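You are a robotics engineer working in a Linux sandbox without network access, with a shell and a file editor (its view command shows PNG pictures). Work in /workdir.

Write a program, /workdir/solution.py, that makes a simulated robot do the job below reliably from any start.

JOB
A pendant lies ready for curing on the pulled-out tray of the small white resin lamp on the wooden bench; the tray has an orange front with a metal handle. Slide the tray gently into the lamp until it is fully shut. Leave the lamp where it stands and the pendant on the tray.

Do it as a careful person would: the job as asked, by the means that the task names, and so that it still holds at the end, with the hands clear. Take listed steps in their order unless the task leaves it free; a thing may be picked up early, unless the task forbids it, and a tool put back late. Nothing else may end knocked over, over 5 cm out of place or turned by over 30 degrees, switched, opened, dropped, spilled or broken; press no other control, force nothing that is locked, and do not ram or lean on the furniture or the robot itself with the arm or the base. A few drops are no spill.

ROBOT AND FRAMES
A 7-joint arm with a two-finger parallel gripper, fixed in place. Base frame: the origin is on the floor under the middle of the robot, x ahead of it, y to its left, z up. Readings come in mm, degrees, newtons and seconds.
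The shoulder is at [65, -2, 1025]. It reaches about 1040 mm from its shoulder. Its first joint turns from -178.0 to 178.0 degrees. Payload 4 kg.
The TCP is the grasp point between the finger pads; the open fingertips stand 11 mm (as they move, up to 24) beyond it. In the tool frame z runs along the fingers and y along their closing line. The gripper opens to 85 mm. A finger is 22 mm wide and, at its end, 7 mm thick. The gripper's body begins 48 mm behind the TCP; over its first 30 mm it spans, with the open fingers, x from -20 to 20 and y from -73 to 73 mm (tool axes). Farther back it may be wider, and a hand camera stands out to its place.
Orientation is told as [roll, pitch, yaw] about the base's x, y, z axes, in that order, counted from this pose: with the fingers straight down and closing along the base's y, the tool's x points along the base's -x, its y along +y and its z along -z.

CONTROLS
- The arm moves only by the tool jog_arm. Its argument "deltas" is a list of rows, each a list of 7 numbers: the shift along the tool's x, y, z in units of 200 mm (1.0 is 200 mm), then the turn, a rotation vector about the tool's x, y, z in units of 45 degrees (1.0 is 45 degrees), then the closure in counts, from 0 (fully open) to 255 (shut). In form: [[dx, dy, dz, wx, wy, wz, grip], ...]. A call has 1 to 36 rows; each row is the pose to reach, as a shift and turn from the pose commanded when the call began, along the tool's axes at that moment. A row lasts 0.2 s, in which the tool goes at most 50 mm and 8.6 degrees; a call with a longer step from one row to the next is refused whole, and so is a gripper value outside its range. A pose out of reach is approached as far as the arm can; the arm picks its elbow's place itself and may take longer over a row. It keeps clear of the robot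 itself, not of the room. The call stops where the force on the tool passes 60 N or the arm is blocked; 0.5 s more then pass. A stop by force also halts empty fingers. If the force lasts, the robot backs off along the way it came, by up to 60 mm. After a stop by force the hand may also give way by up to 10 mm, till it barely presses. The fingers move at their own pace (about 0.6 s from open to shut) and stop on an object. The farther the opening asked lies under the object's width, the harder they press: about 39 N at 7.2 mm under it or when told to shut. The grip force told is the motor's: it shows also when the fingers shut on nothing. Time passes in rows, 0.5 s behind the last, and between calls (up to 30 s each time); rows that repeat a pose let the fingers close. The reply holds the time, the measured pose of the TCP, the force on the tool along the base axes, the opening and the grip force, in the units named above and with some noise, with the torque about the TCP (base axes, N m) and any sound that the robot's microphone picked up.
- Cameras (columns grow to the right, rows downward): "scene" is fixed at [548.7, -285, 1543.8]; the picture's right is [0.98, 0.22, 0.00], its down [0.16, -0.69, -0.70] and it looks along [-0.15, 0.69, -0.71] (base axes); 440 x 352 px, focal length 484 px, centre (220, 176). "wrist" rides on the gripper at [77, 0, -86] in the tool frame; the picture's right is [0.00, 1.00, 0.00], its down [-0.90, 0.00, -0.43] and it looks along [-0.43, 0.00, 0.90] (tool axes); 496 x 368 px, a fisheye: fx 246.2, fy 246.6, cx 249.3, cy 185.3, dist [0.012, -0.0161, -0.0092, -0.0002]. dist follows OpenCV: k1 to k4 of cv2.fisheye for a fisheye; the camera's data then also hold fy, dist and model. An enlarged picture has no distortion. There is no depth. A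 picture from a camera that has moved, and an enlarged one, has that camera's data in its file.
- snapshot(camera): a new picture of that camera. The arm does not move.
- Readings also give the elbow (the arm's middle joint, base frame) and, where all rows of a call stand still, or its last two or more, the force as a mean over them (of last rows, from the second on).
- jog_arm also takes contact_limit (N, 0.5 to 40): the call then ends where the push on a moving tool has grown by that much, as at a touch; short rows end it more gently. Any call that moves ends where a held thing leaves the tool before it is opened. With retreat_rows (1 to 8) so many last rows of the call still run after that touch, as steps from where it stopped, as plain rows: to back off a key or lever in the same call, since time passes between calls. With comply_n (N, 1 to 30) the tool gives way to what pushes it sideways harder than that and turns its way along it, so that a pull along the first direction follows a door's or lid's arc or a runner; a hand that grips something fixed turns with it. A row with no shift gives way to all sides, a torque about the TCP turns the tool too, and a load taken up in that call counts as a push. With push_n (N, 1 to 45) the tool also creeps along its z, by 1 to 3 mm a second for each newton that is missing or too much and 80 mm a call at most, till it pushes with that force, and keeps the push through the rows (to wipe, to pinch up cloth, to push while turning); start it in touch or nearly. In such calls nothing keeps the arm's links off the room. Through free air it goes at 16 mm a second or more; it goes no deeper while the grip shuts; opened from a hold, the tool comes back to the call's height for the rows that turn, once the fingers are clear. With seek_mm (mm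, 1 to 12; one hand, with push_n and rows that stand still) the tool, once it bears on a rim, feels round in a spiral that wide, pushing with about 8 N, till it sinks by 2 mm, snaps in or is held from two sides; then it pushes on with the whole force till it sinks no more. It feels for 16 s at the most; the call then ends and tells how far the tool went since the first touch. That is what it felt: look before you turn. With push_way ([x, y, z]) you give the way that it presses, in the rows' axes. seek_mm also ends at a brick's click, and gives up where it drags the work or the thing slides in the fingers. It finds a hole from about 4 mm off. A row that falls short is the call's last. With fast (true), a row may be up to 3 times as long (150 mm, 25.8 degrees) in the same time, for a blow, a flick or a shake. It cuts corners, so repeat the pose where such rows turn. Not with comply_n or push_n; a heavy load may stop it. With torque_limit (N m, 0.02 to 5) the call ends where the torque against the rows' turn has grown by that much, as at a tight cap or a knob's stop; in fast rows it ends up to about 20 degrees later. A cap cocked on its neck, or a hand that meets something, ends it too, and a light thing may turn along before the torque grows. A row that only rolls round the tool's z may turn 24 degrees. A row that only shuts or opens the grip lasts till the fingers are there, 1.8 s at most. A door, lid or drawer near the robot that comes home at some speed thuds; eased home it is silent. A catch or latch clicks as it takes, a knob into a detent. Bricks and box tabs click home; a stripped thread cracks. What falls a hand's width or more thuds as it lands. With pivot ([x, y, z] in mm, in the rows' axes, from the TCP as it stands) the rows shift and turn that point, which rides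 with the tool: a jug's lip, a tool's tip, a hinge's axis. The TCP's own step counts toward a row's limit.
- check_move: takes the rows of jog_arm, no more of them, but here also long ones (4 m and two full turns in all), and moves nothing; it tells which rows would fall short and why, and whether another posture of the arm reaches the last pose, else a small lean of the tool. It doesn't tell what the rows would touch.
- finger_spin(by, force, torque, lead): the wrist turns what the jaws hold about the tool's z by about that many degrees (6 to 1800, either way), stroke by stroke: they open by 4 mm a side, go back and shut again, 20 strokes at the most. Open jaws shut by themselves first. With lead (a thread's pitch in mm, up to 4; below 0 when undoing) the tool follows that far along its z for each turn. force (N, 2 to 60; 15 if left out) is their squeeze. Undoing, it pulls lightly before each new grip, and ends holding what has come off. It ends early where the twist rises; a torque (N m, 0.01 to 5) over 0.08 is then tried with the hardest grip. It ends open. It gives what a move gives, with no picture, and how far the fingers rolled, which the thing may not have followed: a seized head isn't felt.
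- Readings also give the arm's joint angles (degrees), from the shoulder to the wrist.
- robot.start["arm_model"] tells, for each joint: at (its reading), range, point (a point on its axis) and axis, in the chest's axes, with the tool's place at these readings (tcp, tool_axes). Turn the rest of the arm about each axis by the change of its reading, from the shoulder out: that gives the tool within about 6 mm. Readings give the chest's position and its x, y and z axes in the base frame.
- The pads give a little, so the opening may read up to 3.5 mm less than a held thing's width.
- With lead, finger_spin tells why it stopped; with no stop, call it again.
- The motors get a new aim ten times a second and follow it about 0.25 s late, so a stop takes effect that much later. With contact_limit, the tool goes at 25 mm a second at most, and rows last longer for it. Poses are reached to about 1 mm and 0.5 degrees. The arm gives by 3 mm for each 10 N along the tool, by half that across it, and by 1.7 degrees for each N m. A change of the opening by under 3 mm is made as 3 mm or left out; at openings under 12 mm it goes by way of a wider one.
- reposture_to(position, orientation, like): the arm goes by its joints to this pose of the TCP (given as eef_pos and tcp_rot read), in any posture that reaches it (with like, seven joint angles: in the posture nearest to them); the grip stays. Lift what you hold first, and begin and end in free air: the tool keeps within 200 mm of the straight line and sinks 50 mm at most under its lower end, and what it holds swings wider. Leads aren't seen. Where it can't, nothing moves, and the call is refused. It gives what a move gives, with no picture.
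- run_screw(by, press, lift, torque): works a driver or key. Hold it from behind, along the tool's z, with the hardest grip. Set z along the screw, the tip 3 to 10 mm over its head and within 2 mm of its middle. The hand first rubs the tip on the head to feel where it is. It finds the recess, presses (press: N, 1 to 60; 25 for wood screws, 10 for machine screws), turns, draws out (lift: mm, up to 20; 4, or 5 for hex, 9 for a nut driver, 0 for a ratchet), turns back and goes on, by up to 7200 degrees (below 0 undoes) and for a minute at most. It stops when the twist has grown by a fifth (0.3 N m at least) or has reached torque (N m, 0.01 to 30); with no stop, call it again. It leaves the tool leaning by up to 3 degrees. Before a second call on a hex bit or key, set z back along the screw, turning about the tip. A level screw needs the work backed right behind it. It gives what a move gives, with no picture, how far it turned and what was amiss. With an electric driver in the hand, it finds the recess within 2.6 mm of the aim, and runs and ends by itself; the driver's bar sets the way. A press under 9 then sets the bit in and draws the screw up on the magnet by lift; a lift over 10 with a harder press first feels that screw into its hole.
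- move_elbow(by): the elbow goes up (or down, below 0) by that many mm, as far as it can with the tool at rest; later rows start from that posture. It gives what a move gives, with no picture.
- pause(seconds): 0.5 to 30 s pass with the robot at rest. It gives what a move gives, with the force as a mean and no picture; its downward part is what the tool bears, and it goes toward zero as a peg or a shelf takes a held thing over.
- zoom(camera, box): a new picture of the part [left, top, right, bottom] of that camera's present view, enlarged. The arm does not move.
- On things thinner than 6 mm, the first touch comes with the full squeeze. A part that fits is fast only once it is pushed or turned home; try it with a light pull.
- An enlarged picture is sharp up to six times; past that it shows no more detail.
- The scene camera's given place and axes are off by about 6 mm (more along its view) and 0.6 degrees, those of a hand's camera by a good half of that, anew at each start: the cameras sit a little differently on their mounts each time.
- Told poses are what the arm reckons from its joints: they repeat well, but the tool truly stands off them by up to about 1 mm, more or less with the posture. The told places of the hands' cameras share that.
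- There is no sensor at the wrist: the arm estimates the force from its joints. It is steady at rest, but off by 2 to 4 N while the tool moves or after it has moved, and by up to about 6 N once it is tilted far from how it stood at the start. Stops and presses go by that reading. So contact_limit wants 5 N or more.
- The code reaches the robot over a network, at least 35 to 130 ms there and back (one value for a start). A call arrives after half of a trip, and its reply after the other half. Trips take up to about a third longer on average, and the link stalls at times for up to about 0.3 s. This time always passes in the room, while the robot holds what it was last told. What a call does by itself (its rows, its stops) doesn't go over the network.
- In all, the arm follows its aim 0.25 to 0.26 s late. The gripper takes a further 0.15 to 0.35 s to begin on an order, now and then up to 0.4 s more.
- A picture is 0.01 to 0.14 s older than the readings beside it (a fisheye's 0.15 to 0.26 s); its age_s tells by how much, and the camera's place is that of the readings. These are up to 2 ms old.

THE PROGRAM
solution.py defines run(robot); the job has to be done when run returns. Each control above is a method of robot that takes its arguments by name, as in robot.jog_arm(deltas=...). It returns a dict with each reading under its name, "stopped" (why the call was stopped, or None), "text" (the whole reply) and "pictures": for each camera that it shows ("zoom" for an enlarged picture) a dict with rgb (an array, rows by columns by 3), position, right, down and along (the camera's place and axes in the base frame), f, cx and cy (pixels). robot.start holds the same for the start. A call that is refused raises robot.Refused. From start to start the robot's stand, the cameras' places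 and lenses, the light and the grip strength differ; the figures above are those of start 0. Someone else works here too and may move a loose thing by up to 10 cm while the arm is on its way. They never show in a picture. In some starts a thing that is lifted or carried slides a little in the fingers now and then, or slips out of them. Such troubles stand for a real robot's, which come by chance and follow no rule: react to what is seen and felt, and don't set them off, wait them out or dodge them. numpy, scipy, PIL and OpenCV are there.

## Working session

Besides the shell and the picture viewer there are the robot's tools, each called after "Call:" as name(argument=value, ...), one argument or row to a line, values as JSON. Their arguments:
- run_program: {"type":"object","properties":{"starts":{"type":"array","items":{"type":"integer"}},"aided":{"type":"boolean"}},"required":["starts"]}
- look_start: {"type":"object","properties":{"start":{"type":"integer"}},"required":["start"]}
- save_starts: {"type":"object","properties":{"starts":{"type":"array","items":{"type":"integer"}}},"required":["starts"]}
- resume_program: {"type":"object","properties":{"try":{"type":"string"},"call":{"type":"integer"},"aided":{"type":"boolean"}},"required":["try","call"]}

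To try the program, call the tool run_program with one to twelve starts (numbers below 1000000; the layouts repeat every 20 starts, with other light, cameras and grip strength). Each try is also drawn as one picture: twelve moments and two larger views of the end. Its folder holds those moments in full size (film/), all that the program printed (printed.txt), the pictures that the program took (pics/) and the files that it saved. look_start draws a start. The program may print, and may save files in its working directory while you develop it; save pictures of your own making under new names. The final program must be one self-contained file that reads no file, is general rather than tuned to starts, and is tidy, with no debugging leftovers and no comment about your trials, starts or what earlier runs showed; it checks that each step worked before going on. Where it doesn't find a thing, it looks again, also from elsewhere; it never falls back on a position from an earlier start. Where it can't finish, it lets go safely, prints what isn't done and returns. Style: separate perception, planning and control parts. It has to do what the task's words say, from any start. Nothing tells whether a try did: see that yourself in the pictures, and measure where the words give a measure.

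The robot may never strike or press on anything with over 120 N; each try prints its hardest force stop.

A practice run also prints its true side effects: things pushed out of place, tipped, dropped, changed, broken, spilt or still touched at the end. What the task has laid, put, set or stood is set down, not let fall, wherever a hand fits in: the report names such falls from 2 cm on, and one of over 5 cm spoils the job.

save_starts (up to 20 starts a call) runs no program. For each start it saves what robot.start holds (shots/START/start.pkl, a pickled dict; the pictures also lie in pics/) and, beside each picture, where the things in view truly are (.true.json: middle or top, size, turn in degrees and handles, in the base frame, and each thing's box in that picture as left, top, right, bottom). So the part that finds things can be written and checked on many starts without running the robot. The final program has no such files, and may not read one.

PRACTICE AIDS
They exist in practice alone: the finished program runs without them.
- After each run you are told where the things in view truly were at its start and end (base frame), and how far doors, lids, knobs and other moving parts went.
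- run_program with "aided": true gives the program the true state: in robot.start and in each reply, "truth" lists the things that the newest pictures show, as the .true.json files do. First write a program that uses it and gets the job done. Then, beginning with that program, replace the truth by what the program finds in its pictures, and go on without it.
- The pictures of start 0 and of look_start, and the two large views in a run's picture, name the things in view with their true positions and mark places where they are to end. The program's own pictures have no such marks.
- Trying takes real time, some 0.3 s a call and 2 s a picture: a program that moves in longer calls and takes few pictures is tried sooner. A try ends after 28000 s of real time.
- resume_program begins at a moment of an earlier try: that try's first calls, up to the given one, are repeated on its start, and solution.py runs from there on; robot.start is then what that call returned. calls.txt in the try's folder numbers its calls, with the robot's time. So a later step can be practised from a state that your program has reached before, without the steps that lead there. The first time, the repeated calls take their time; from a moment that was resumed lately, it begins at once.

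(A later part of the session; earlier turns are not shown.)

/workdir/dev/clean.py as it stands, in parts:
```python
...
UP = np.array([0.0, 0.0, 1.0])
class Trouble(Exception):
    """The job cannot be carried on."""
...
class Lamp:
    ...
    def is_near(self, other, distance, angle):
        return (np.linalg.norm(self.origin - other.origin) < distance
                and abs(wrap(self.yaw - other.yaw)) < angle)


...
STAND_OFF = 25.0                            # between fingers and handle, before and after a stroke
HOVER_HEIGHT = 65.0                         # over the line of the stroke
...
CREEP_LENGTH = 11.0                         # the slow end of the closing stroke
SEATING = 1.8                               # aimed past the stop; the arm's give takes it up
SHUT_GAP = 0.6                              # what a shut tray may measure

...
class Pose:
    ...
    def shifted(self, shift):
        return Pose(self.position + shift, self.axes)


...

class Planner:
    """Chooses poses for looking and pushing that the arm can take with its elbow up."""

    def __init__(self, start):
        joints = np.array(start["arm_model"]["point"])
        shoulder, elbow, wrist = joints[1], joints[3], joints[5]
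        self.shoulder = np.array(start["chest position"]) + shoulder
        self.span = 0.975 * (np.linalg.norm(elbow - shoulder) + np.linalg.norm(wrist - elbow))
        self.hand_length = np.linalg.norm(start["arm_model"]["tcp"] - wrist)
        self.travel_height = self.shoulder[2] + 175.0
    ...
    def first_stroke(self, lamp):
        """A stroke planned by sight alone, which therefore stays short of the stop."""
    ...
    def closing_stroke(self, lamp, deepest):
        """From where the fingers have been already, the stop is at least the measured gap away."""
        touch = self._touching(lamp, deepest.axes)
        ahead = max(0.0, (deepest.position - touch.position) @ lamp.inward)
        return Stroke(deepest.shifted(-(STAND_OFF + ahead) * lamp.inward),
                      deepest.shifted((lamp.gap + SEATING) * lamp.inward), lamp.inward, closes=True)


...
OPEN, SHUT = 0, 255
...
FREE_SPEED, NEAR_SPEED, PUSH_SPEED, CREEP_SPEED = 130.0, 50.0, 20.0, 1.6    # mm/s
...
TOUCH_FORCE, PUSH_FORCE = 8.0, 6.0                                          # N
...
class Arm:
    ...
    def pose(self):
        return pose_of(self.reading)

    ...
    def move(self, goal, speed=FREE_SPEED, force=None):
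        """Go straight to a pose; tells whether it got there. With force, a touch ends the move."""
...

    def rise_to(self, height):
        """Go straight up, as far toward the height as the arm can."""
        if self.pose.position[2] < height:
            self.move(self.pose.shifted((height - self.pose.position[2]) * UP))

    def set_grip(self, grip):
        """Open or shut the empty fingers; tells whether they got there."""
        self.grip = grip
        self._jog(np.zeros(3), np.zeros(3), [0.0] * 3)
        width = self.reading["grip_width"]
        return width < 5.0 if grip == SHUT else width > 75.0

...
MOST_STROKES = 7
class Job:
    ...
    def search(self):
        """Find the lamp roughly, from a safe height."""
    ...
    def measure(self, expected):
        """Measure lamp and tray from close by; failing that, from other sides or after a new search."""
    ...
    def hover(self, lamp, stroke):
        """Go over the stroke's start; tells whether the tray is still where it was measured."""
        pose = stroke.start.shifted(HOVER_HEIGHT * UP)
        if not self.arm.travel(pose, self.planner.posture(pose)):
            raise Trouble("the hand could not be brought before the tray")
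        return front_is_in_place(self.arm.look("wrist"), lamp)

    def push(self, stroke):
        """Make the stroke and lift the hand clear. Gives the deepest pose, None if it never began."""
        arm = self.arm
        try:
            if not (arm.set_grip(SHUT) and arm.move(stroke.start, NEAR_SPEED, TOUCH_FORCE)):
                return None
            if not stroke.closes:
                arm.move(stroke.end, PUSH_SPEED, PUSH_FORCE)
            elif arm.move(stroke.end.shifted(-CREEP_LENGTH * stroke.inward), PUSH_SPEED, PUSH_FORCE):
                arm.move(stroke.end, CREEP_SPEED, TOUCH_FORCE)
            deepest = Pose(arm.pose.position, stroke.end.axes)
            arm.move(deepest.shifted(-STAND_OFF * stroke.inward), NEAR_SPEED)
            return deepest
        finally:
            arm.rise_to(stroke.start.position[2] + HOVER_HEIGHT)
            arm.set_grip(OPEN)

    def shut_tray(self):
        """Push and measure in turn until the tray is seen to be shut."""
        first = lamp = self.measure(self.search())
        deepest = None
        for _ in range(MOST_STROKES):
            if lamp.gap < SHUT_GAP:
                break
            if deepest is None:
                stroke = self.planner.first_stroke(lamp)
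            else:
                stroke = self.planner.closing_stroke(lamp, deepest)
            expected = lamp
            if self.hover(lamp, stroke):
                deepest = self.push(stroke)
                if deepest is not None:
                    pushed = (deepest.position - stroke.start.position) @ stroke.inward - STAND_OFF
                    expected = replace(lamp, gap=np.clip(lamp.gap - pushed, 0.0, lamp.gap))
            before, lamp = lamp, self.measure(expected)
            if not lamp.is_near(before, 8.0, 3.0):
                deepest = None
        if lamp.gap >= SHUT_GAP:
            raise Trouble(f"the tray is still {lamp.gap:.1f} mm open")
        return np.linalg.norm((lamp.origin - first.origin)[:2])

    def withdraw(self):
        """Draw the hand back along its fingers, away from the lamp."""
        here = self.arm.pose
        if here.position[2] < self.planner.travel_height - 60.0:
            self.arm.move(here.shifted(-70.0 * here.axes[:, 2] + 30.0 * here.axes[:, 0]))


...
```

```bash
cd /workdir && cat dev/collect.py | tail -70; ls runs/007_start7 runs/007_start7/pics; cat runs/007_start7/log.txt | cut -c1-260
```

```text
    def __init__(s,robot):
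        s.r=robot; s.last=robot.start; s.grip=0
    @property
    def p(s): return np.array(s.last['eef_pos'])
    @property
    def R(s): return Rof(s.last['tcp_rot'])
    def move(s,p,R=None,step=35,grip=None,**kw):
        if grip is not None: s.grip=grip
        p0,Ra=s.p,s.R
        R=Ra if R is None else R
        d=Ra.T@(np.array(p)-p0); w=Rot.from_matrix(Ra.T@R).as_rotvec(degrees=True)
        n=int(max(1,np.ceil(np.linalg.norm(d)/step),np.ceil(np.linalg.norm(w)/7)))
        rows=[[*(d*k/n/200),*(w*k/n/45),s.grip] for k in range(1,n+1)]
        rows=[[float(x) for x in r[:6]]+[int(r[6])] for r in rows]
        o=s.last=s.r.jog_arm(deltas=rows,**kw)
        if o['stopped'] or np.linalg.norm(s.p-p)>3: print('SHORT',p,o['text'])
        return o
    def rep(s,p,R):
        w=p-310*R[:,2]
        az=np.degrees(np.arctan2(w[1],w[0]-60)); yaw=rpy(R)[2]
        s.last=s.r.reposture_to(position=[float(x) for x in p],orientation=rpy(R),like=[az,20,0,65,0,80,(360-az+yaw)%360-180])
        print('rep',s.last['t'],s.last['eef_pos'],s.last['joint angles'])
def th(o,name):
    return [t for t in o.get('truth',[]) if t['name']==name]
def view(target,dist,yaw,tilt):
    R=Rof([0,-tilt,yaw]); e=np.radians(tilt+18); y=np.radians(yaw)
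    d=np.array([np.sin(e)*np.cos(y),np.sin(e)*np.sin(y),-np.cos(e)])
    return target-dist*d-R@np.array([77,0,-86.]),R
def run(robot):
    a=Arm(robot); D={}
    def snap(name,box=None,cam='wrist'):
        o=robot.zoom(camera=cam,box=box) if box else robot.snapshot(camera=cam)
        D[name]=dict(pic=o['pictures']['zoom' if box else cam],truth=o['truth'],p=a.p,R=a.R)
        return o
    dr=th(robot.start,'resin lamp drawer')[0]
    a.move([*a.p[:2],1200])
    p,R=view(np.array([700,0,950.]),480,-30,25); a.rep(p,R)
    o=snap('survey')
    dr=(th(o,'resin lamp drawer') or [dr])[0]
    h=np.array(dr['handles'][0]); u=-np.array(dr['axis']); u/=np.linalg.norm(u)
    yaw=np.degrees(np.arctan2(u[1],u[0]))
    face=h+170*u-35*Z
    p,R=view(face-45*u+60*Z,300,yaw,20); a.rep(p,R)
    snap('open_f'); snap('open',[139,40,359,260])
    p,R2=view(face-45*u+60*Z,300,yaw+35,30); a.move(p,R2)
    snap('open_side',[139,40,359,260])
    a.move(h-u*50+Z*110,R)
    a.move(h-u*50+Z*12,R)
    snap('low_f'); snap('low',[109,130,389,340])
    a.move(h-u*50+Z*12,R,grip=255)
    a.move(h-u*25+Z*12,R)
    o=a.move(h+u*100+Z*12,R,step=5)
    s1=(a.p-h)@u
    a.move(h+u*75+Z*12,R)
    p,R=view(face-5*u+70*Z,215,yaw,20); a.move(p,R,grip=0)
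    o=snap('near',[119,60,379,240]); g=th(o,'resin lamp drawer')[0]['now']; print('s1',s1,'gap',g,'sum',s1+g)
    a.move(h+u*80+Z*12,R,grip=255)
    a.move(h+u*(s1+g-7)+Z*12,R,step=3)
    rng=np.random.default_rng(int(robot.start['eef_pos'][0]*10)); st=rng.choice([0.15,0.3,0.5,0.8])
    print('step',st)
    for k in range(4):
        n=int(round(2.4/st))
        d=R.T@u*st/200
        o=a.last=robot.jog_arm(deltas=[[*[float(x) for x in d*j],0,0,0,255] for j in range(1,n+1)])
        o2=robot.snapshot(camera='wrist') 
        print('  ',round((a.p-h)@u-s1-g,2),np.round(a.p,1),o['tcp_rot'],round(np.array(o['contact_force'])@u,1),[t['now'] for t in th(o2,'resin lamp drawer')],[t['centre'] for t in th(o2,'resin lamp')],[l for l in o['text'].split('\n') if 'heard' in l])
    a.move(h+u*85+Z*12,R)
    a.move(p,R,grip=0)
    o=snap('shut',[119,60,379,240]); print(th(o,'resin lamp drawer')[0]['now'])
    pickle.dump(D,open('data.pkl','wb'))
runs/007_start7:
calls.txt
film
film.png
log.txt
pics
printed.txt
solution.py

runs/007_start7/pics:
000_scene.json
000_scene.png
000_wrist.json
000_wrist.png
003_scene.json
003_scene.png
007_wrist.json
007_wrist.png
010_wrist.json
010_wrist.png
011_zoom.json
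011_zoom.png
015_wrist.json
015_wrist.png
027_wrist.json
027_wrist.png
028_zoom.json
028_zoom.png
031_wrist.json
031_wrist.png
045_wrist.json
045_wrist.png
046_zoom.json
046_zoom.png
jog 5 None 1.6 [464.1, -195.0, 1199.7] [0.0, -0.1, 0.0] [0.6, 2.0, -1.1] 85.1 [-2.7, 22.6, 43.1, 54.0, -16.1, 108.3, -141.7] None []
rep 0 None 17.2 [437.7, 196.9, 1236.1] [-0.2, -24.8, -7.8] [0.4, 2.4, -0.4] 85.1 [44.1, 3.1, 3.8, 73.6, 18.2, 86.5, 133.3] None []
jog 9 None 20.8 [619.9, 261.9, 1115.6] [0.4, -19.9, -44.5] [0.6, 1.3, -0.5] 85.1 [37.6, 41.7, 9.8, 35.9, 12.7, 97.0, 107.2] None []
MEAS ([701.0, 177.7, 878.9], -44.24, 134.77, [1.0, 1.0, 0.95])
jog 7 None 24.4 [549.3, 324.7, 982.2] [0.0, -20.1, -44.4] [-0.4, 3.0, -1.0] 85.1 [49.2, 39.8, 10.9, 64.3, 13.5, 75.1, 91.3] None []
PLACE True [0.5  0.5  0.82 0.94]
jog 3 None 27.4 [549.4, 324.5, 982.4] [0.1, -20.0, -44.4] [-0.4, 3.1, -1.0] 0.0 [49.2, 39.7, 10.9, 64.4, 13.5, 75.1, 91.4] None []
jog 7 8.0 30.8 [549.0, 325.4, 917.3] [0.0, -20.0, -44.4] [0.4, 3.5, -0.8] 0.0 [49.2, 42.9, 10.3, 70.8, 14.2, 66.0, 88.2] None []
jog 36 6.0 38.5 [651.8, 226.6, 919.2] [0.0, -20.0, -43.9] [-0.1, 2.5, -0.2] 0.0 [35.0, 45.7, 10.3, 64.8, 12.9, 64.2, 102.9] None []
jog 3 None 39.7 [633.6, 243.8, 919.0] [0.0, -20.0, -44.4] [1.2, 3.0, 0.8] 0.0 [37.5, 45.0, 10.5, 66.3, 13.2, 64.4, 99.9] None []
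jog 3 None 40.8 [633.5, 244.7, 983.3] [0.1, -19.9, -44.4] [-0.3, 1.5, -0.5] 0.0 [36.8, 42.2, 9.6, 59.4, 13.3, 73.6, 102.4] None []
jog 3 None 42.8 [633.4, 244.7, 982.8] [-0.3, -20.1, -44.3] [0.1, 2.7, -0.5] 85.1 [37.0, 42.4, 9.6, 59.1, 13.4, 74.1, 102.4] None []
jog 4 None 44.1 [675.8, 201.5, 1060.7] [-0.1, -20.0, -44.3] [0.2, 3.2, -0.9] 85.1 [29.9, 44.0, 8.7, 41.5, 12.5, 87.3, 111.9] None []
MEAS ([700.4, 177.3, 878.5], -44.3, 17.63, [1.0, 0.82, 0.79])
jog 4 None 47.1 [633.7, 244.1, 984.4] [-0.1, -20.2, -44.3] [-0.2, 0.6, -0.3] 85.1 [37.3, 42.2, 10.3, 59.3, 13.1, 73.9, 102.6] None []
PLACE True [0.5  0.49 0.67 0.67]
jog 3 None 50.1 [633.6, 244.5, 984.6] [-0.1, -20.1, -44.3] [0.2, 0.8, 0.2] 0.0 [37.2, 42.2, 10.3, 59.2, 13.0, 73.9, 102.7] None []
jog 7 8.0 53.4 [634.0, 244.5, 918.3] [0.2, -19.9, -44.0] [0.5, 1.7, -0.8] 0.0 [37.1, 44.9, 9.6, 66.5, 13.7, 64.1, 100.0] None []
jog 9 6.0 55.7 [657.5, 220.4, 919.3] [0.1, -19.8, -44.5] [1.0, 2.1, 0.0] 0.0 [33.5, 46.1, 9.2, 63.9, 13.4, 64.7, 102.8] None []
jog 35 8.0 63.3 [664.7, 214.5, 919.4] [0.0, -20.0, -44.1] [-3.9, 4.8, 0.2] 0.0 [32.7, 46.6, 9.0, 63.0, 13.6, 64.8, 103.9] None []
jog 3 None 64.4 [647.7, 230.9, 919.4] [0.1, -20.2, -44.2] [-0.7, 1.9, 0.2] 0.0 [35.1, 45.5, 9.2, 65.1, 14.1, 64.4, 101.3] None []
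jog 3 None 65.6 [647.9, 230.9, 984.7] [0.1, -20.1, -44.2] [0.0, 2.0, -1.0] 0.0 [35.1, 42.8, 10.0, 58.1, 12.8, 73.6, 104.7] None []
jog 3 None 67.5 [648.0, 230.9, 984.6] [0.1, -20.1, -44.2] [0.1, 2.0, -0.6] 85.1 [35.1, 42.8, 10.0, 58.0, 12.8, 73.6, 104.7] None []
jog 4 None 68.9 [683.2, 193.2, 1051.0] [0.1, -20.0, -44.2] [0.4, 1.9, -0.5] 85.1 [29.1, 44.4, 9.2, 42.7, 12.0, 85.4, 112.8] None []
MEAS ([700.4, 177.2, 878.5], -44.23, 0.28, [1.0, 0.76, 0.95])
jog 3 None 71.6 [646.2, 229.5, 1106.0] [-0.1, -20.0, -44.5] [1.2, 2.5, -1.2] 85.1 [33.5, 42.9, 9.2, 35.4, 12.8, 95.5, 110.4] None []
```

```bash
cd /workdir && python3 -c "
import pickle,numpy as np
from PIL import Image
ims=[]
for s in (0,1,8,16):
    D=pickle.load(open(f'runs/005_start{s}/data.pkl','rb'))
    ims.append(np.asarray(D['low_f']['pic']['rgb'],np.uint8))
Image.fromarray(np.vstack([np.hstack(ims[:2]),np.hstack(ims[2:])])).save('dev/low_f4.png')
"
```

```text
(no output)
```

View /workdir/dev/low_f4.png

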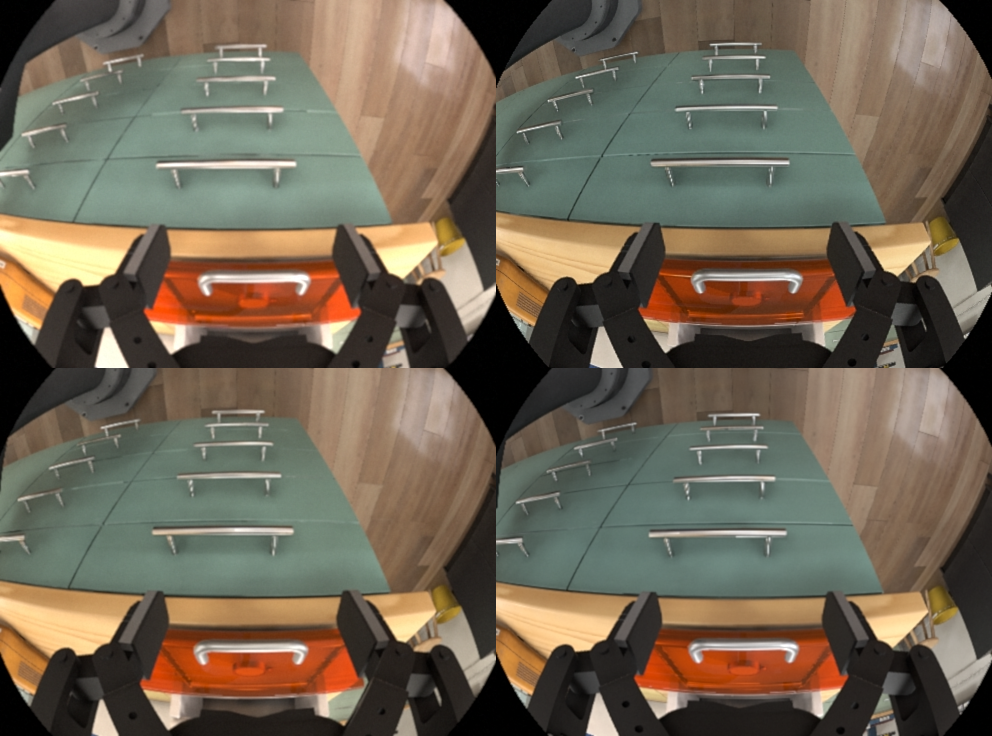

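```bash
cd /workdir && cp dev/clean.py dev/clean_v1.py && python3 - <<'EOF'
p='dev/clean.py'; s=open(p).read()

old=s[s.index('    def rise_to(self, height):'):s.index('    def set_grip(self, grip):')]
new='''    def rise_to(self, height):
        """Go straight up, unless the hand is that high already; tells whether it got there."""
        rise = height - self.pose.position[2]
        return rise <= 0.0 or self.move(self.pose.shifted(rise * UP))

'''
s=s.replace(old,new)

old=s[s.index('    def push(self, stroke):'):s.index('    def withdraw(self):')]
new='''    def push(self, stroke):
        """Make the stroke and lift the hand clear. Gives the deepest pose, None if it never began."""
        arm, deepest = self.arm, None
        if arm.set_grip(SHUT) and arm.move(stroke.start, NEAR_SPEED, TOUCH_FORCE):
            if not stroke.closes:
                arm.move(stroke.end, PUSH_SPEED, PUSH_FORCE)
            elif arm.move(stroke.end.shifted(-CREEP_LENGTH * stroke.inward), PUSH_SPEED, PUSH_FORCE):
                arm.move(stroke.end, CREEP_SPEED, TOUCH_FORCE)
            deepest = Pose(arm.pose.position, stroke.end.axes)
            arm.move(deepest.shifted(-STAND_OFF * stroke.inward), NEAR_SPEED)
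        if not (arm.rise_to(stroke.start.position[2] + HOVER_HEIGHT) and arm.set_grip(OPEN)):
            raise Trouble("the hand could not be lifted clear of the tray")
        return deepest

    def shut_tray(self):
        """Push and measure in turn until the tray is seen shut. Gives how far the lamp has shifted."""
        first = lamp = self.measure(self.search())
        deepest, measured_twice = None, False
        for _ in range(MOST_STROKES):
            if lamp.gap < SHUT_GAP:
                break
            if deepest is None:
                stroke = self.planner.first_stroke(lamp)
            else:
                stroke = self.planner.closing_stroke(lamp, deepest)
            ready = self.hover(lamp, stroke) or measured_twice
            if ready:
                deepest = self.push(stroke)
            expected = lamp_after(lamp, stroke, deepest) if ready and deepest else lamp
            lamp = self.measure(expected)
            stayed = lamp.is_near(expected, 8.0, 3.0)
            measured_twice = stayed and not ready
            if not stayed:
                deepest = None
        if lamp.gap >= SHUT_GAP:
            raise Trouble(f"the tray is still {lamp.gap:.1f} mm open")
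        return np.linalg.norm((lamp.origin - first.origin)[:2])

'''
s=s.replace(old,new)

old='''class Planner:
'''
new='''def lamp_after(lamp, stroke, deepest):
    """The lamp as it should look once the fingers have come that far in the stroke."""
    pushed = (deepest.position - stroke.start.position) @ stroke.inward - STAND_OFF
    return replace(lamp, gap=np.clip(lamp.gap - pushed, 0.0, lamp.gap))


class Planner:
'''
s=s.replace(old,new,1)
s=s.replace("SHUT_GAP = 0.6 ","SHUT_GAP = 0.7 ")
open(p,'w').write(s)
EOF
cat dev/clean.py dev/logwrap.txt > solution.py; python3 -c "import ast;ast.parse(open('solution.py').read())"; diff dev/clean_v1.py dev/clean.py | head -120
```

```text
326c326
< SHUT_GAP = 0.6                              # what a shut tray may measure
---
> SHUT_GAP = 0.7                              # what a shut tray may measure
351a352,357
> def lamp_after(lamp, stroke, deepest):
>     """The lamp as it should look once the fingers have come that far in the stroke."""
>     pushed = (deepest.position - stroke.start.position) @ stroke.inward - STAND_OFF
>     return replace(lamp, gap=np.clip(lamp.gap - pushed, 0.0, lamp.gap))
> 
> 
504,506c510,512
<         """Go straight up, as far toward the height as the arm can."""
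<         if self.pose.position[2] < height:
<             self.move(self.pose.shifted((height - self.pose.position[2]) * UP))
---
>         """Go straight up, unless the hand is that high already; tells whether it got there."""
>         rise = height - self.pose.position[2]
>         return rise <= 0.0 or self.move(self.pose.shifted(rise * UP))
583,586c589,590
<         arm = self.arm
<         try:
<             if not (arm.set_grip(SHUT) and arm.move(stroke.start, NEAR_SPEED, TOUCH_FORCE)):
<                 return None
---
>         arm, deepest = self.arm, None
>         if arm.set_grip(SHUT) and arm.move(stroke.start, NEAR_SPEED, TOUCH_FORCE):
593,596c597,599
<             return deepest
<         finally:
<             arm.rise_to(stroke.start.position[2] + HOVER_HEIGHT)
<             arm.set_grip(OPEN)
---
>         if not (arm.rise_to(stroke.start.position[2] + HOVER_HEIGHT) and arm.set_grip(OPEN)):
>             raise Trouble("the hand could not be lifted clear of the tray")
>         return deepest
599c602
<         """Push and measure in turn until the tray is seen to be shut."""
---
>         """Push and measure in turn until the tray is seen shut. Gives how far the lamp has shifted."""
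601c604
<         deepest = None
---
>         deepest, measured_twice = None, False
609,610c612,613
<             expected = lamp
<             if self.hover(lamp, stroke):
---
>             ready = self.hover(lamp, stroke) or measured_twice
>             if ready:
612,616c615,619
<                 if deepest is not None:
<                     pushed = (deepest.position - stroke.start.position) @ stroke.inward - STAND_OFF
<                     expected = replace(lamp, gap=np.clip(lamp.gap - pushed, 0.0, lamp.gap))
<             before, lamp = lamp, self.measure(expected)
<             if not lamp.is_near(before, 8.0, 3.0):
---
>             expected = lamp_after(lamp, stroke, deepest) if ready and deepest else lamp
>             lamp = self.measure(expected)
>             stayed = lamp.is_near(expected, 8.0, 3.0)
>             measured_twice = stayed and not ready
>             if not stayed:
```

Call:
run_program(
  starts=[26,29,31,33,37,38,40,41,42,43],
)

```text
start 26: the program ran to its end; ended at 62 s after 38 calls; force stops 0; side effects: none; picture: runs/008_start26/film.png
truly, at the start (base frame, mm): resin lamp drawer middle [569.0, 167.0, 901.0], slid to 135.0 (shut 0.0, open 135.0); resin pendant middle [586.0, 154.0, 897.0], turned -45.0 degrees; resin lamp start button middle [616.0, 35.0, 982.0], slid to -0.0 (shut 0.0, open 3.0); resin pendant middle [490.0, -19.0, 883.0], turned -45.0 degrees; resin lamp middle [690.0, 46.0, 927.0], turned -135.0 degrees; top left findings chest drawer middle [641.0, 47.0, 743.0], slid to 0.0 (shut 0.0, open 325.0)
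truly, at the end (base frame, mm): resin lamp drawer middle [664.0, 72.0, 901.0], slid to 0.0 (shut 0.0, open 135.0); resin lamp start button middle [616.0, 35.0, 982.0], slid to -0.0 (shut 0.0, open 3.0); resin lamp middle [690.0, 46.0, 927.0], turned -135.0 degrees; resin pendant middle [490.0, -19.0, 883.0], turned -45.0 degrees; top left findings chest drawer middle [641.0, 47.0, 743.0], slid to 0.0 (shut 0.0, open 325.0); resin lamp plug middle [841.0, -105.0, 955.0], turned -135.0 degrees; polishing cloth middle [598.0, -211.0, 881.0], its own corners [[498.0, -208.0, 881.0], [593.0, -308.0, 881.0], [695.0, -216.0, 881.0], [600.0, -116.0, 881.0]], 100% lying open
truly, parts that move: resin lamp drawer slides from 0 (shut) to 135 (open) mm: 135 at the start, -0 to 135 on the way, 0 at the end; resin lamp start button slides from 0 (shut) to 3 (open) mm: -0 at the start, -0 to -0 on the way, -0 at the end; top left findings chest drawer slides from 0 (shut) to 325 (open) mm: 0 at the start, 0 to 0 on the way, 0 at the end; second left findings chest drawer slides from 0 (shut) to 325 (open) mm: 0 at the start, 0 to 0 on the way, 0 at the end
The tray is shut; the lamp is seen within 1 mm of where it stood.

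start 29: the program ran to its end; ended at 62 s after 38 calls; force stops 0; side effects: none; picture: runs/008_start29/film.png
truly, at the start (base frame, mm): resin lamp drawer middle [569.0, 167.0, 901.0], slid to 135.0 (shut 0.0, open 135.0); resin lamp start button middle [616.0, 35.0, 982.0], slid to -0.0 (shut 0.0, open 3.0); resin pendant middle [490.0, -19.0, 883.0], turned -45.0 degrees; resin pendant middle [586.0, 154.0, 897.0], turned -45.0 degrees; resin lamp middle [690.0, 46.0, 927.0], turned -135.0 degrees; jewellery polisher lid middle [331.0, -302.0, 1056.0], turned to -0.0 degrees (shut 0.0, open 105.0); jewellery polisher start button middle [227.0, -269.0, 987.0], slid to -0.0 (shut 0.0, open 3.0); polisher bowl middle [331.0, -307.0, 1015.0], turned -135.0 degrees; jewellery polisher felt disc middle [333.0, -305.0, 988.0], turned to -0.0 degrees (shut 0.0, open 360.0)
truly, at the end (base frame, mm): resin lamp drawer middle [664.0, 72.0, 901.0], slid to 0.0 (shut 0.0, open 135.0); resin lamp start button middle [616.0, 35.0, 982.0], slid to -0.0 (shut 0.0, open 3.0); resin lamp middle [690.0, 45.0, 927.0], turned -135.0 degrees; resin pendant middle [490.0, -19.0, 883.0], turned -45.0 degrees; top left findings chest drawer middle [641.0, 47.0, 743.0], slid to 0.0 (shut 0.0, open 325.0); resin lamp plug middle [841.0, -105.0, 955.0], turned -135.0 degrees; polishing cloth middle [598.0, -211.0, 881.0], its own corners [[498.0, -208.0, 881.0], [593.0, -308.0, 881.0], [695.0, -216.0, 881.0], [600.0, -116.0, 881.0]], 100% lying open
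truly, parts that move: resin lamp drawer slides from 0 (shut) to 135 (open) mm: 135 at the start, -0 to 135 on the way, 0 at the end; resin lamp start button slides from 0 (shut) to 3 (open) mm: -0 at the start, -0 to -0 on the way, -0 at the end; jewellery polisher lid turns from 0 (shut) to 105 (open) degrees: -0 at the start, -0 to -0 on the way, -0 at the end; jewellery polisher start button slides from 0 (shut) to 3 (open) mm: -0 at the start, -0 to -0 on the way, -0 at the end; jewellery polisher felt disc turns from 0 (shut) to 360 (open) degrees: -0 at the start, -0 to -0 on the way, -0 at the end; top left findings chest drawer slides from 0 (shut) to 325 (open) mm: 0 at the start, 0 to 0 on the way, 0 at the end; second left findings chest drawer slides from 0 (shut) to 325 (open) mm: 0 at the start, 0 to 0 on the way, 0 at the end
The tray is shut; the lamp is seen within 1 mm of where it stood.

start 31: the program ran to its end; ended at 61 s after 38 calls; force stops 0; side effects: none; picture: runs/008_start31/film.png
truly, at the start (base frame, mm): resin lamp drawer middle [604.0, 202.0, 901.0], slid to 135.0 (shut 0.0, open 135.0); resin pendant middle [526.0, 17.0, 883.0], turned -45.0 degrees; resin lamp start button middle [651.0, 70.0, 982.0], slid to -0.0 (shut 0.0, open 3.0); resin pendant middle [622.0, 189.0, 897.0], turned -45.0 degrees
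truly, at the end (base frame, mm): resin lamp drawer middle [699.0, 107.0, 901.0], slid to 0.0 (shut 0.0, open 135.0); resin lamp start button middle [651.0, 70.0, 982.0], slid to -0.0 (shut 0.0, open 3.0); resin lamp middle [725.0, 81.0, 927.0], turned -135.0 degrees; resin pendant middle [526.0, 17.0, 883.0], turned -45.0 degrees; top left findings chest drawer middle [677.0, 82.0, 743.0], slid to 0.0 (shut 0.0, open 325.0); resin lamp plug middle [876.0, -70.0, 955.0], turned -135.0 degrees; polishing cloth middle [634.0, -176.0, 881.0], its own corners [[533.0, -172.0, 881.0], [628.0, -272.0, 881.0], [731.0, -181.0, 881.0], [635.0, -81.0, 881.0]], 100% lying open
truly, parts that move: resin lamp drawer slides from 0 (shut) to 135 (open) mm: 135 at the start, -0 to 135 on the way, 0 at the end; resin lamp start button slides from 0 (shut) to 3 (open) mm: -0 at the start, -0 to -0 on the way, -0 at the end; jewellery polisher lid turns from 0 (shut) to 105 (open) degrees: -0 at the start, -0 to -0 on the way, -0 at the end; jewellery polisher felt disc turns from 0 (shut) to 360 (open) degrees: -0 at the start, -0 to -0 on the way, -0 at the end; top left findings chest drawer slides from 0 (shut) to 325 (open) mm: 0 at the start, 0 to 0 on the way, 0 at the end; second left findings chest drawer slides from 0 (shut) to 325 (open) mm: 0 at the start, 0 to 0 on the way, 0 at the end
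The tray is shut; the lamp is seen within 1 mm of where it stood.

start 33: the program ran to its end; ended at 62 s after 38 calls; force stops 0; side effects: none; picture: runs/008_start33/film.png
truly, at the start (base frame, mm): resin lamp drawer middle [639.0, 238.0, 901.0], slid to 135.0 (shut 0.0, open 135.0); jewellery polisher lid middle [401.0, -231.0, 1056.0], turned to -0.0 degrees (shut 0.0, open 105.0); jewellery polisher start button middle [298.0, -199.0, 987.0], slid to -0.0 (shut 0.0, open 3.0); polisher bowl middle [401.0, -236.0, 1015.0], turned -135.0 degrees; resin pendant middle [561.0, 52.0, 883.0], turned -45.0 degrees; jewellery polisher felt disc middle [404.0, -234.0, 988.0], turned to -0.0 degrees (shut 0.0, open 360.0); jewellery polisher middle [390.0, -220.0, 966.0], turned -135.0 degrees; resin lamp start button middle [687.0, 106.0, 982.0], slid to -0.0 (shut 0.0, open 3.0); resin pendant middle [657.0, 225.0, 897.0], turned -45.0 degrees; polishing cloth middle [669.0, -141.0, 881.0], its own corners [[568.0, -137.0, 881.0], [663.0, -237.0, 881.0], [766.0, -145.0, 881.0], [671.0, -46.0, 881.0]], 100% lying open; bangle middle [177.0, -262.0, 883.0], turned -45.0 degrees; resin lamp middle [761.0, 116.0, 927.0], turned -135.0 degrees
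truly, at the end (base frame, mm): resin lamp drawer middle [735.0, 142.0, 901.0], slid to 0.0 (shut 0.0, open 135.0); resin lamp start button middle [687.0, 106.0, 982.0], slid to -0.0 (shut 0.0, open 3.0); resin lamp middle [761.0, 116.0, 927.0], turned -135.0 degrees; resin pendant middle [561.0, 52.0, 883.0], turned -45.0 degrees; top left findings chest drawer middle [712.0, 118.0, 743.0], slid to 0.0 (shut 0.0, open 325.0); resin lamp plug middle [912.0, -34.0, 955.0], turned -135.0 degrees; polishing cloth middle [669.0, -141.0, 881.0], its own corners [[568.0, -137.0, 881.0], [663.0, -237.0, 881.0], [766.0, -145.0, 881.0], [671.0, -46.0, 881.0]], 100% lying open
truly, parts that move: resin lamp drawer slides from 0 (shut) to 135 (open) mm: 135 at the start, -0 to 135 on the way, 0 at the end; jewellery polisher lid turns from 0 (shut) to 105 (open) degrees: -0 at the start, -0 to -0 on the way, -0 at the end; jewellery polisher start button slides from 0 (shut) to 3 (open) mm: -0 at the start, -0 to -0 on the way, -0 at the end; jewellery polisher felt disc turns from 0 (shut) to 360 (open) degrees: -0 at the start, -0 to -0 on the way, -0 at the end; resin lamp start button slides from 0 (shut) to 3 (open) mm: -0 at the start, -0 to -0 on the way, -0 at the end; top left findings chest drawer slides from 0 (shut) to 325 (open) mm: 0 at the start, 0 to 0 on the way, 0 at the end; second left findings chest drawer slides from 0 (shut) to 325 (open) mm: 0 at the start, 0 to 0 on the way, 0 at the end
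The tray is shut; the lamp is seen within 1 mm of where it stood.

start 37: the program ran to its end; ended at 60 s after 38 calls; force stops 0; side effects: none; picture: runs/008_start37/film.png
truly, at the start (base frame, mm): resin lamp drawer middle [604.0, 202.0, 901.0], slid to 135.0 (shut 0.0, open 135.0); resin pendant middle [622.0, 189.0, 897.0], turned -45.0 degrees; resin pendant middle [526.0, 17.0, 883.0], turned -45.0 degrees; resin lamp start button middle [651.0, 70.0, 982.0], slid to -0.0 (shut 0.0, open 3.0)
truly, at the end (base frame, mm): resin lamp drawer middle [699.0, 107.0, 901.0], slid to 0.0 (shut 0.0, open 135.0); resin lamp start button middle [651.0, 70.0, 982.0], slid to -0.0 (shut 0.0, open 3.0); resin lamp middle [726.0, 81.0, 927.0], turned -135.0 degrees; resin pendant middle [526.0, 17.0, 883.0], turned -45.0 degrees; top left findings chest drawer middle [677.0, 82.0, 743.0], slid to 0.0 (shut 0.0, open 325.0); resin lamp plug middle [876.0, -70.0, 955.0], turned -135.0 degrees; polishing cloth middle [634.0, -176.0, 881.0], its own corners [[533.0, -173.0, 881.0], [628.0, -272.0, 881.0], [731.0, -181.0, 881.0], [635.0, -81.0, 881.0]], 100% lying open
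truly, parts that move: resin lamp drawer slides from 0 (shut) to 135 (open) mm: 135 at the start, -0 to 135 on the way, 0 at the end; resin lamp start button slides from 0 (shut) to 3 (open) mm: -0 at the start, -0 to -0 on the way, -0 at the end; top left findings chest drawer slides from 0 (shut) to 325 (open) mm: 0 at the start, 0 to 0 on the way, 0 at the end; second left findings chest drawer slides from 0 (shut) to 325 (open) mm: 0 at the start, 0 to 0 on the way, 0 at the end
The tray is shut; the lamp is seen within 1 mm of where it stood.

start 38: the program ran to its end; ended at 60 s after 38 calls; force stops 0; side effects: none; picture: runs/008_start38/film.png
truly, at the start (base frame, mm): resin lamp drawer middle [604.0, 202.0, 901.0], slid to 135.0 (shut 0.0, open 135.0); resin pendant middle [526.0, 17.0, 883.0], turned -45.0 degrees; resin lamp start button middle [651.0, 70.0, 982.0], slid to -0.0 (shut 0.0, open 3.0); jewellery polisher lid middle [366.0, -267.0, 1056.0], turned to -0.0 degrees (shut 0.0, open 105.0); jewellery polisher start button middle [262.0, -234.0, 987.0], slid to -0.0 (shut 0.0, open 3.0); polisher bowl middle [366.0, -272.0, 1015.0], turned -135.0 degrees; jewellery polisher felt disc middle [369.0, -269.0, 988.0], turned to -0.0 degrees (shut 0.0, open 360.0); resin pendant middle [622.0, 189.0, 897.0], turned -45.0 degrees; jewellery polisher middle [354.0, -255.0, 966.0], turned -135.0 degrees; resin lamp middle [725.0, 81.0, 927.0], turned -135.0 degrees
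truly, at the end (base frame, mm): resin lamp drawer middle [699.0, 107.0, 901.0], slid to 0.0 (shut 0.0, open 135.0); resin lamp start button middle [651.0, 70.0, 982.0], slid to -0.0 (shut 0.0, open 3.0); resin lamp middle [725.0, 81.0, 927.0], turned -135.0 degrees; resin pendant middle [526.0, 17.0, 883.0], turned -45.0 degrees; top left findings chest drawer middle [677.0, 82.0, 743.0], slid to 0.0 (shut 0.0, open 325.0); resin lamp plug middle [876.0, -70.0, 955.0], turned -135.0 degrees; polishing cloth middle [634.0, -176.0, 881.0], its own corners [[533.0, -172.0, 881.0], [628.0, -272.0, 881.0], [731.0, -181.0, 881.0], [635.0, -81.0, 881.0]], 100% lying open
truly, parts that move: resin lamp drawer slides from 0 (shut) to 135 (open) mm: 135 at the start, -0 to 135 on the way, 0 at the end; resin lamp start button slides from 0 (shut) to 3 (open) mm: -0 at the start, -0 to -0 on the way, -0 at the end; jewellery polisher lid turns from 0 (shut) to 105 (open) degrees: -0 at the start, -0 to -0 on the way, -0 at the end; jewellery polisher start button slides from 0 (shut) to 3 (open) mm: -0 at the start, -0 to -0 on the way, -0 at the end; jewellery polisher felt disc turns from 0 (shut) to 360 (open) degrees: -0 at the start, -0 to -0 on the way, -0 at the end; top left findings chest drawer slides from 0 (shut) to 325 (open) mm: 0 at the start, 0 to 0 on the way, 0 at the end; second left findings chest drawer slides from 0 (shut) to 325 (open) mm: 0 at the start, 0 to 0 on the way, 0 at the end
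The tray is shut; the lamp is seen within 1 mm of where it stood.

start 40: the program ran to its end; ended at 61 s after 38 calls; force stops 0; side effects: none; picture: runs/008_start40/film.png
truly, at the start (base frame, mm): resin lamp drawer middle [569.0, 167.0, 901.0], slid to 135.0 (shut 0.0, open 135.0); resin lamp start button middle [616.0, 35.0, 982.0], slid to -0.0 (shut 0.0, open 3.0); resin pendant middle [586.0, 154.0, 897.0], turned -45.0 degrees; resin pendant middle [490.0, -19.0, 883.0], turned -45.0 degrees; resin lamp middle [690.0, 46.0, 927.0], turned -135.0 degrees; top left findings chest drawer middle [641.0, 47.0, 743.0], slid to 0.0 (shut 0.0, open 325.0); polishing cloth middle [598.0, -211.0, 881.0], its own corners [[498.0, -208.0, 881.0], [593.0, -308.0, 881.0], [695.0, -216.0, 881.0], [600.0, -116.0, 881.0]], 100% lying open; polisher bowl middle [331.0, -307.0, 1015.0], turned -135.0 degrees
truly, at the end (base frame, mm): resin lamp drawer middle [664.0, 72.0, 901.0], slid to 0.0 (shut 0.0, open 135.0); resin lamp start button middle [616.0, 35.0, 982.0], slid to -0.0 (shut 0.0, open 3.0); resin lamp middle [690.0, 45.0, 927.0], turned -135.0 degrees; resin pendant middle [490.0, -19.0, 883.0], turned -45.0 degrees; top left findings chest drawer middle [641.0, 47.0, 743.0], slid to 0.0 (shut 0.0, open 325.0); resin lamp plug middle [841.0, -105.0, 955.0], turned -135.0 degrees; polishing cloth middle [598.0, -211.0, 881.0], its own corners [[498.0, -208.0, 881.0], [593.0, -308.0, 881.0], [695.0, -216.0, 881.0], [600.0, -116.0, 881.0]], 100% lying open
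truly, parts that move: resin lamp drawer slides from 0 (shut) to 135 (open) mm: 135 at the start, -0 to 135 on the way, 0 at the end; resin lamp start button slides from 0 (shut) to 3 (open) mm: -0 at the start, -0 to -0 on the way, -0 at the end; top left findings chest drawer slides from 0 (shut) to 325 (open) mm: 0 at the start, 0 to 0 on the way, 0 at the end; second left findings chest drawer slides from 0 (shut) to 325 (open) mm: 0 at the start, 0 to 0 on the way, 0 at the end
The tray is shut; the lamp is seen within 1 mm of where it stood.

start 41: the program ran to its end; ended at 72 s after 38 calls; force stops 0; side effects: none; picture: runs/008_start41/film.png
truly, at the start (base frame, mm): resin lamp drawer middle [639.0, 238.0, 901.0], slid to 135.0 (shut 0.0, open 135.0); jewellery polisher lid middle [401.0, -231.0, 1056.0], turned to -0.0 degrees (shut 0.0, open 105.0); polisher bowl middle [401.0, -236.0, 1015.0], turned -135.0 degrees; jewellery polisher felt disc middle [404.0, -234.0, 988.0], turned to -0.0 degrees (shut 0.0, open 360.0); jewellery polisher start button middle [298.0, -199.0, 987.0], slid to -0.0 (shut 0.0, open 3.0); jewellery polisher middle [390.0, -220.0, 966.0], turned -135.0 degrees; jewellery polisher cord middle [515.0, -338.0, 892.0]; jewellery polisher plug middle [558.0, -388.0, 955.0], turned -135.0 degrees; bangle middle [241.0, -325.0, 883.0], turned -45.0 degrees; polishing cloth middle [669.0, -141.0, 881.0], its own corners [[568.0, -137.0, 881.0], [663.0, -237.0, 881.0], [766.0, -145.0, 881.0], [671.0, -46.0, 881.0]], 100% lying open; resin pendant middle [561.0, 52.0, 883.0], turned -45.0 degrees; bangle middle [177.0, -262.0, 883.0], turned -45.0 degrees; resin lamp start button middle [687.0,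 106.0, 982.0], slid to -0.0 (shut 0.0, open 3.0); water beaker middle [297.0, -509.0, 935.0], turned -45.0 degrees
truly, at the end (base frame, mm): resin lamp drawer middle [735.0, 142.0, 901.0], slid to 0.0 (shut 0.0, open 135.0); resin lamp start button middle [687.0, 106.0, 982.0], slid to -0.0 (shut 0.0, open 3.0); resin lamp middle [761.0, 116.0, 927.0], turned -135.0 degrees; resin pendant middle [561.0, 52.0, 883.0], turned -45.0 degrees; top left findings chest drawer middle [712.0, 118.0, 743.0], slid to 0.0 (shut 0.0, open 325.0); resin lamp plug middle [912.0, -34.0, 955.0], turned -135.0 degrees; polishing cloth middle [669.0, -141.0, 881.0], its own corners [[568.0, -137.0, 881.0], [663.0, -237.0, 881.0], [766.0, -145.0, 881.0], [671.0, -46.0, 881.0]], 100% lying open
truly, parts that move: resin lamp drawer slides from 0 (shut) to 135 (open) mm: 135 at the start, -0 to 135 on the way, 0 at the end; jewellery polisher lid turns from 0 (shut) to 105 (open) degrees: -0 at the start, -0 to -0 on the way, -0 at the end; jewellery polisher felt disc turns from 0 (shut) to 360 (open) degrees: -0 at the start, -0 to -0 on the way, -0 at the end; jewellery polisher start button slides from 0 (shut) to 3 (open) mm: -0 at the start, -0 to -0 on the way, -0 at the end; resin lamp start button slides from 0 (shut) to 3 (open) mm: -0 at the start, -0 to -0 on the way, -0 at the end; top left findings chest drawer slides from 0 (shut) to 325 (open) mm: 0 at the start, 0 to 0 on the way, 0 at the end; second left findings chest drawer slides from 0 (shut) to 325 (open) mm: 0 at the start, 0 to 0 on the way, 0 at the end
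The tray is shut; the lamp is seen within 1 mm of where it stood.

start 42: the program ran to its end; ended at 63 s after 38 calls; force stops 0; side effects: none; picture: runs/008_start42/film.png
truly, at the start (base frame, mm): resin lamp drawer middle [604.0, 202.0, 901.0], slid to 135.0 (shut 0.0, open 135.0); resin pendant middle [526.0, 17.0, 883.0], turned -45.0 degrees; resin lamp start button middle [651.0, 70.0, 982.0], slid to -0.0 (shut 0.0, open 3.0); jewellery polisher lid middle [366.0, -267.0, 1056.0], turned to -0.0 degrees (shut 0.0, open 105.0); jewellery polisher start button middle [262.0, -234.0, 987.0], slid to -0.0 (shut 0.0, open 3.0); polisher bowl middle [366.0, -272.0, 1015.0], turned -135.0 degrees; resin pendant middle [622.0, 189.0, 897.0], turned -45.0 degrees; jewellery polisher felt disc middle [369.0, -269.0, 988.0], turned to -0.0 degrees (shut 0.0, open 360.0); jewellery polisher middle [354.0, -255.0, 966.0], turned -135.0 degrees; resin lamp middle [725.0, 81.0, 927.0], turned -135.0 degrees; polishing cloth middle [634.0, -176.0, 881.0], its own corners [[533.0, -172.0, 881.0], [628.0, -272.0, 881.0], [731.0, -181.0, 881.0], [635.0, -81.0, 881.0]], 100% lying open
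truly, at the end (base frame, mm): resin lamp drawer middle [699.0, 107.0, 901.0], slid to 0.0 (shut 0.0, open 135.0); resin lamp start button middle [651.0, 70.0, 982.0], slid to -0.0 (shut 0.0, open 3.0); resin lamp middle [726.0, 81.0, 927.0], turned -135.0 degrees; resin pendant middle [526.0, 17.0, 883.0], turned -45.0 degrees; top left findings chest drawer middle [677.0, 82.0, 743.0], slid to 0.0 (shut 0.0, open 325.0); resin lamp plug middle [876.0, -70.0, 955.0], turned -135.0 degrees; polishing cloth middle [634.0, -176.0, 881.0], its own corners [[533.0, -172.0, 881.0], [628.0, -272.0, 881.0], [731.0, -181.0, 881.0], [635.0, -81.0, 881.0]], 100% lying open
truly, parts that move: resin lamp drawer slides from 0 (shut) to 135 (open) mm: 135 at the start, -0 to 135 on the way, 0 at the end; resin lamp start button slides from 0 (shut) to 3 (open) mm: -0 at the start, -0 to -0 on the way, -0 at the end; jewellery polisher lid turns from 0 (shut) to 105 (open) degrees: -0 at the start, -0 to -0 on the way, -0 at the end; jewellery polisher start button slides from 0 (shut) to 3 (open) mm: -0 at the start, -0 to -0 on the way, -0 at the end; jewellery polisher felt disc turns from 0 (shut) to 360 (open) degrees: -0 at the start, -0 to -0 on the way, -0 at the end; top left findings chest drawer slides from 0 (shut) to 325 (open) mm: 0 at the start, 0 to 0 on the way, 0 at the end; second left findings chest drawer slides from 0 (shut) to 325 (open) mm: 0 at the start, 0 to 0 on the way, 0 at the end
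The tray is shut; the lamp is seen within 1 mm of where it stood.

start 43: the program ran to its end; ended at 58 s after 38 calls; force stops 0; side effects: none; picture: runs/008_start43/film.png
truly, at the start (base frame, mm): resin lamp drawer middle [569.0, 167.0, 901.0], slid to 135.0 (shut 0.0, open 135.0); resin pendant middle [586.0, 154.0, 897.0], turned -45.0 degrees; resin pendant middle [490.0, -19.0, 883.0], turned -45.0 degrees
truly, at the end (base frame, mm): resin lamp drawer middle [664.0, 72.0, 901.0], slid to 0.0 (shut 0.0, open 135.0); resin lamp start button middle [616.0, 35.0, 982.0], slid to -0.0 (shut 0.0, open 3.0); resin lamp middle [690.0, 45.0, 927.0], turned -135.0 degrees; resin pendant middle [490.0, -19.0, 883.0], turned -45.0 degrees; top left findings chest drawer middle [641.0, 47.0, 743.0], slid to 0.0 (shut 0.0, open 325.0); resin lamp plug middle [841.0, -105.0, 955.0], turned -135.0 degrees; polishing cloth middle [598.0, -211.0, 881.0], its own corners [[498.0, -208.0, 881.0], [593.0, -308.0, 881.0], [695.0, -216.0, 881.0], [600.0, -116.0, 881.0]], 100% lying open
truly, parts that move: resin lamp drawer slides from 0 (shut) to 135 (open) mm: 135 at the start, -0 to 135 on the way, 0 at the end; resin lamp start button slides from 0 (shut) to 3 (open) mm: -0 at the start, -0 to -0 on the way, -0 at the end; top left findings chest drawer slides from 0 (shut) to 325 (open) mm: 0 at the start, 0 to 0 on the way, 0 at the end; second left findings chest drawer slides from 0 (shut) to 325 (open) mm: 0 at the start, 0 to 0 on the way, 0 at the end
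The tray is shut; the lamp is seen within 1 mm of where it stood.
```

```bash
cd /workdir && cat > dev/summ.py <<'EOF'
import sys,glob,re,ast
for f in sorted(glob.glob(f'runs/{sys.argv[1]}_start*/log.txt')):
    L=open(f).read().split('\n')
    meas=[ast.literal_eval(l[5:]) for l in L if l.startswith('MEAS')]
    pl=[l[6:] for l in L if l.startswith('PLACE')]
    heard=[(i,re.findall(r"\[(['\"].*)\]$",l)) for i,l in enumerate(L) if 'heard' in l or 'out of reach' in l]
    stops=[l[:200] for l in L if l[:3] in('jog','rep') and ' None [' not in l[-200:].split(']')[-2]+' [' and 'None' not in l.split('] ')[-1]]
    tilt=[re.findall(r"\[[^\]]*\]",l)[1] for l in L if l.startswith('jog') and ' 6.0 ' in l[:12]]
    print(f.split('/')[1],[m and (m[2],m[3]) for m in meas],pl,heard,stops,tilt[:1])
EOF
python3 dev/summ.py 008
```

```text
008_start26 [(134.56, [1.0, 1.0, 0.95]), (20.86, [1.0, 0.81, 0.81]), (-0.18, [1.0, 0.79, 0.95])] ['True [0.42 0.62 0.56 0.95]', 'True [0.38 0.54 0.53 0.91]'] [] [] ['[0.2, -19.8, -45.3]']
008_start29 [(134.81, [1.0, 1.0, 0.95]), (15.85, [1.0, 0.78, 0.8]), (0.05, [1.0, 0.76, 0.92])] ['True [0.52 0.5  0.5  0.9 ]', 'True [0.45 0.47 0.52 0.56]'] [] [] ['[0.0, -20.3, -45.3]']
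008_start31 [(134.66, [1.0, 1.0, 0.95]), (16.84, [1.0, 0.76, 0.75]), (-0.11, [1.0, 0.76, 0.94])] ['True [0.48 0.5  0.75 0.91]', 'True [0.42 0.48 0.69 0.85]'] [] [] ['[0.2, -19.9, -45.1]']
008_start33 [(134.76, [1.0, 1.0, 0.95]), (19.78, [1.0, 0.94, 0.74]), (0.13, [1.0, 0.85, 0.94])] ['True [0.63 0.76 0.39 0.99]', 'True [0.66 0.66 0.36 0.8 ]'] [] [] ['[-0.1, -19.9, -45.0]']
008_start37 [(134.76, [1.0, 1.0, 0.95]), (15.81, [1.0, 0.82, 0.8]), (0.14, [1.0, 0.76, 0.95])] ['True [0.52 0.57 0.83 0.94]', 'True [0.49 0.49 0.7  0.82]'] [(19, ["'heard: thud'"])] [] ['[0.0, -20.0, -45.5]']
008_start38 [(134.78, [1.0, 1.0, 0.95]), (13.08, [1.0, 0.82, 0.8]), (0.16, [1.0, 0.79, 0.95])] ['True [0.58 0.65 0.84 0.93]', 'True [0.51 0.57 0.82 0.71]'] [(19, ["'heard: thud'"])] [] ['[0.0, -20.1, -45.3]']
008_start40 [(134.74, [1.0, 1.0, 0.95]), (16.83, [1.0, 0.81, 0.81]), (0.3, [1.0, 0.77, 0.95])] ['True [0.54 0.5  0.49 0.95]', 'True [0.5  0.51 0.44 0.88]'] [(19, ["'heard: thud'"])] [] ['[0.1, -20.0, -45.2]']
008_start41 [(134.73, [1.0, 1.0, 0.95]), (18.76, [1.0, 0.78, 0.81]), (0.02, [1.0, 0.76, 0.95])] ['True [0.39 0.42 0.83 0.93]', 'True [0.37 0.38 0.72 0.7 ]'] [] [] ['[0.2, -20.0, -45.3]']
008_start42 [(134.88, [1.0, 1.0, 0.95]), (24.49, [1.0, 0.97, 0.79]), (0.25, [1.0, 1.0, 0.95])] ['True [0.84 1.   0.72 1.  ]', 'True [0.94 0.97 0.29 0.85]'] [] [] ['[0.0, -19.9, -45.5]']
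008_start43 [(134.75, [1.0, 1.0, 0.96]), (16.29, [1.0, 0.89, 0.76]), (-0.04, [1.0, 0.82, 0.93])] ['True [0.66 0.67 0.78 0.98]', 'True [0.57 0.59 0.49 0.95]'] [(19, ["'heard: thud'"])] [] ['[0.0, -19.9, -45.1]']
```

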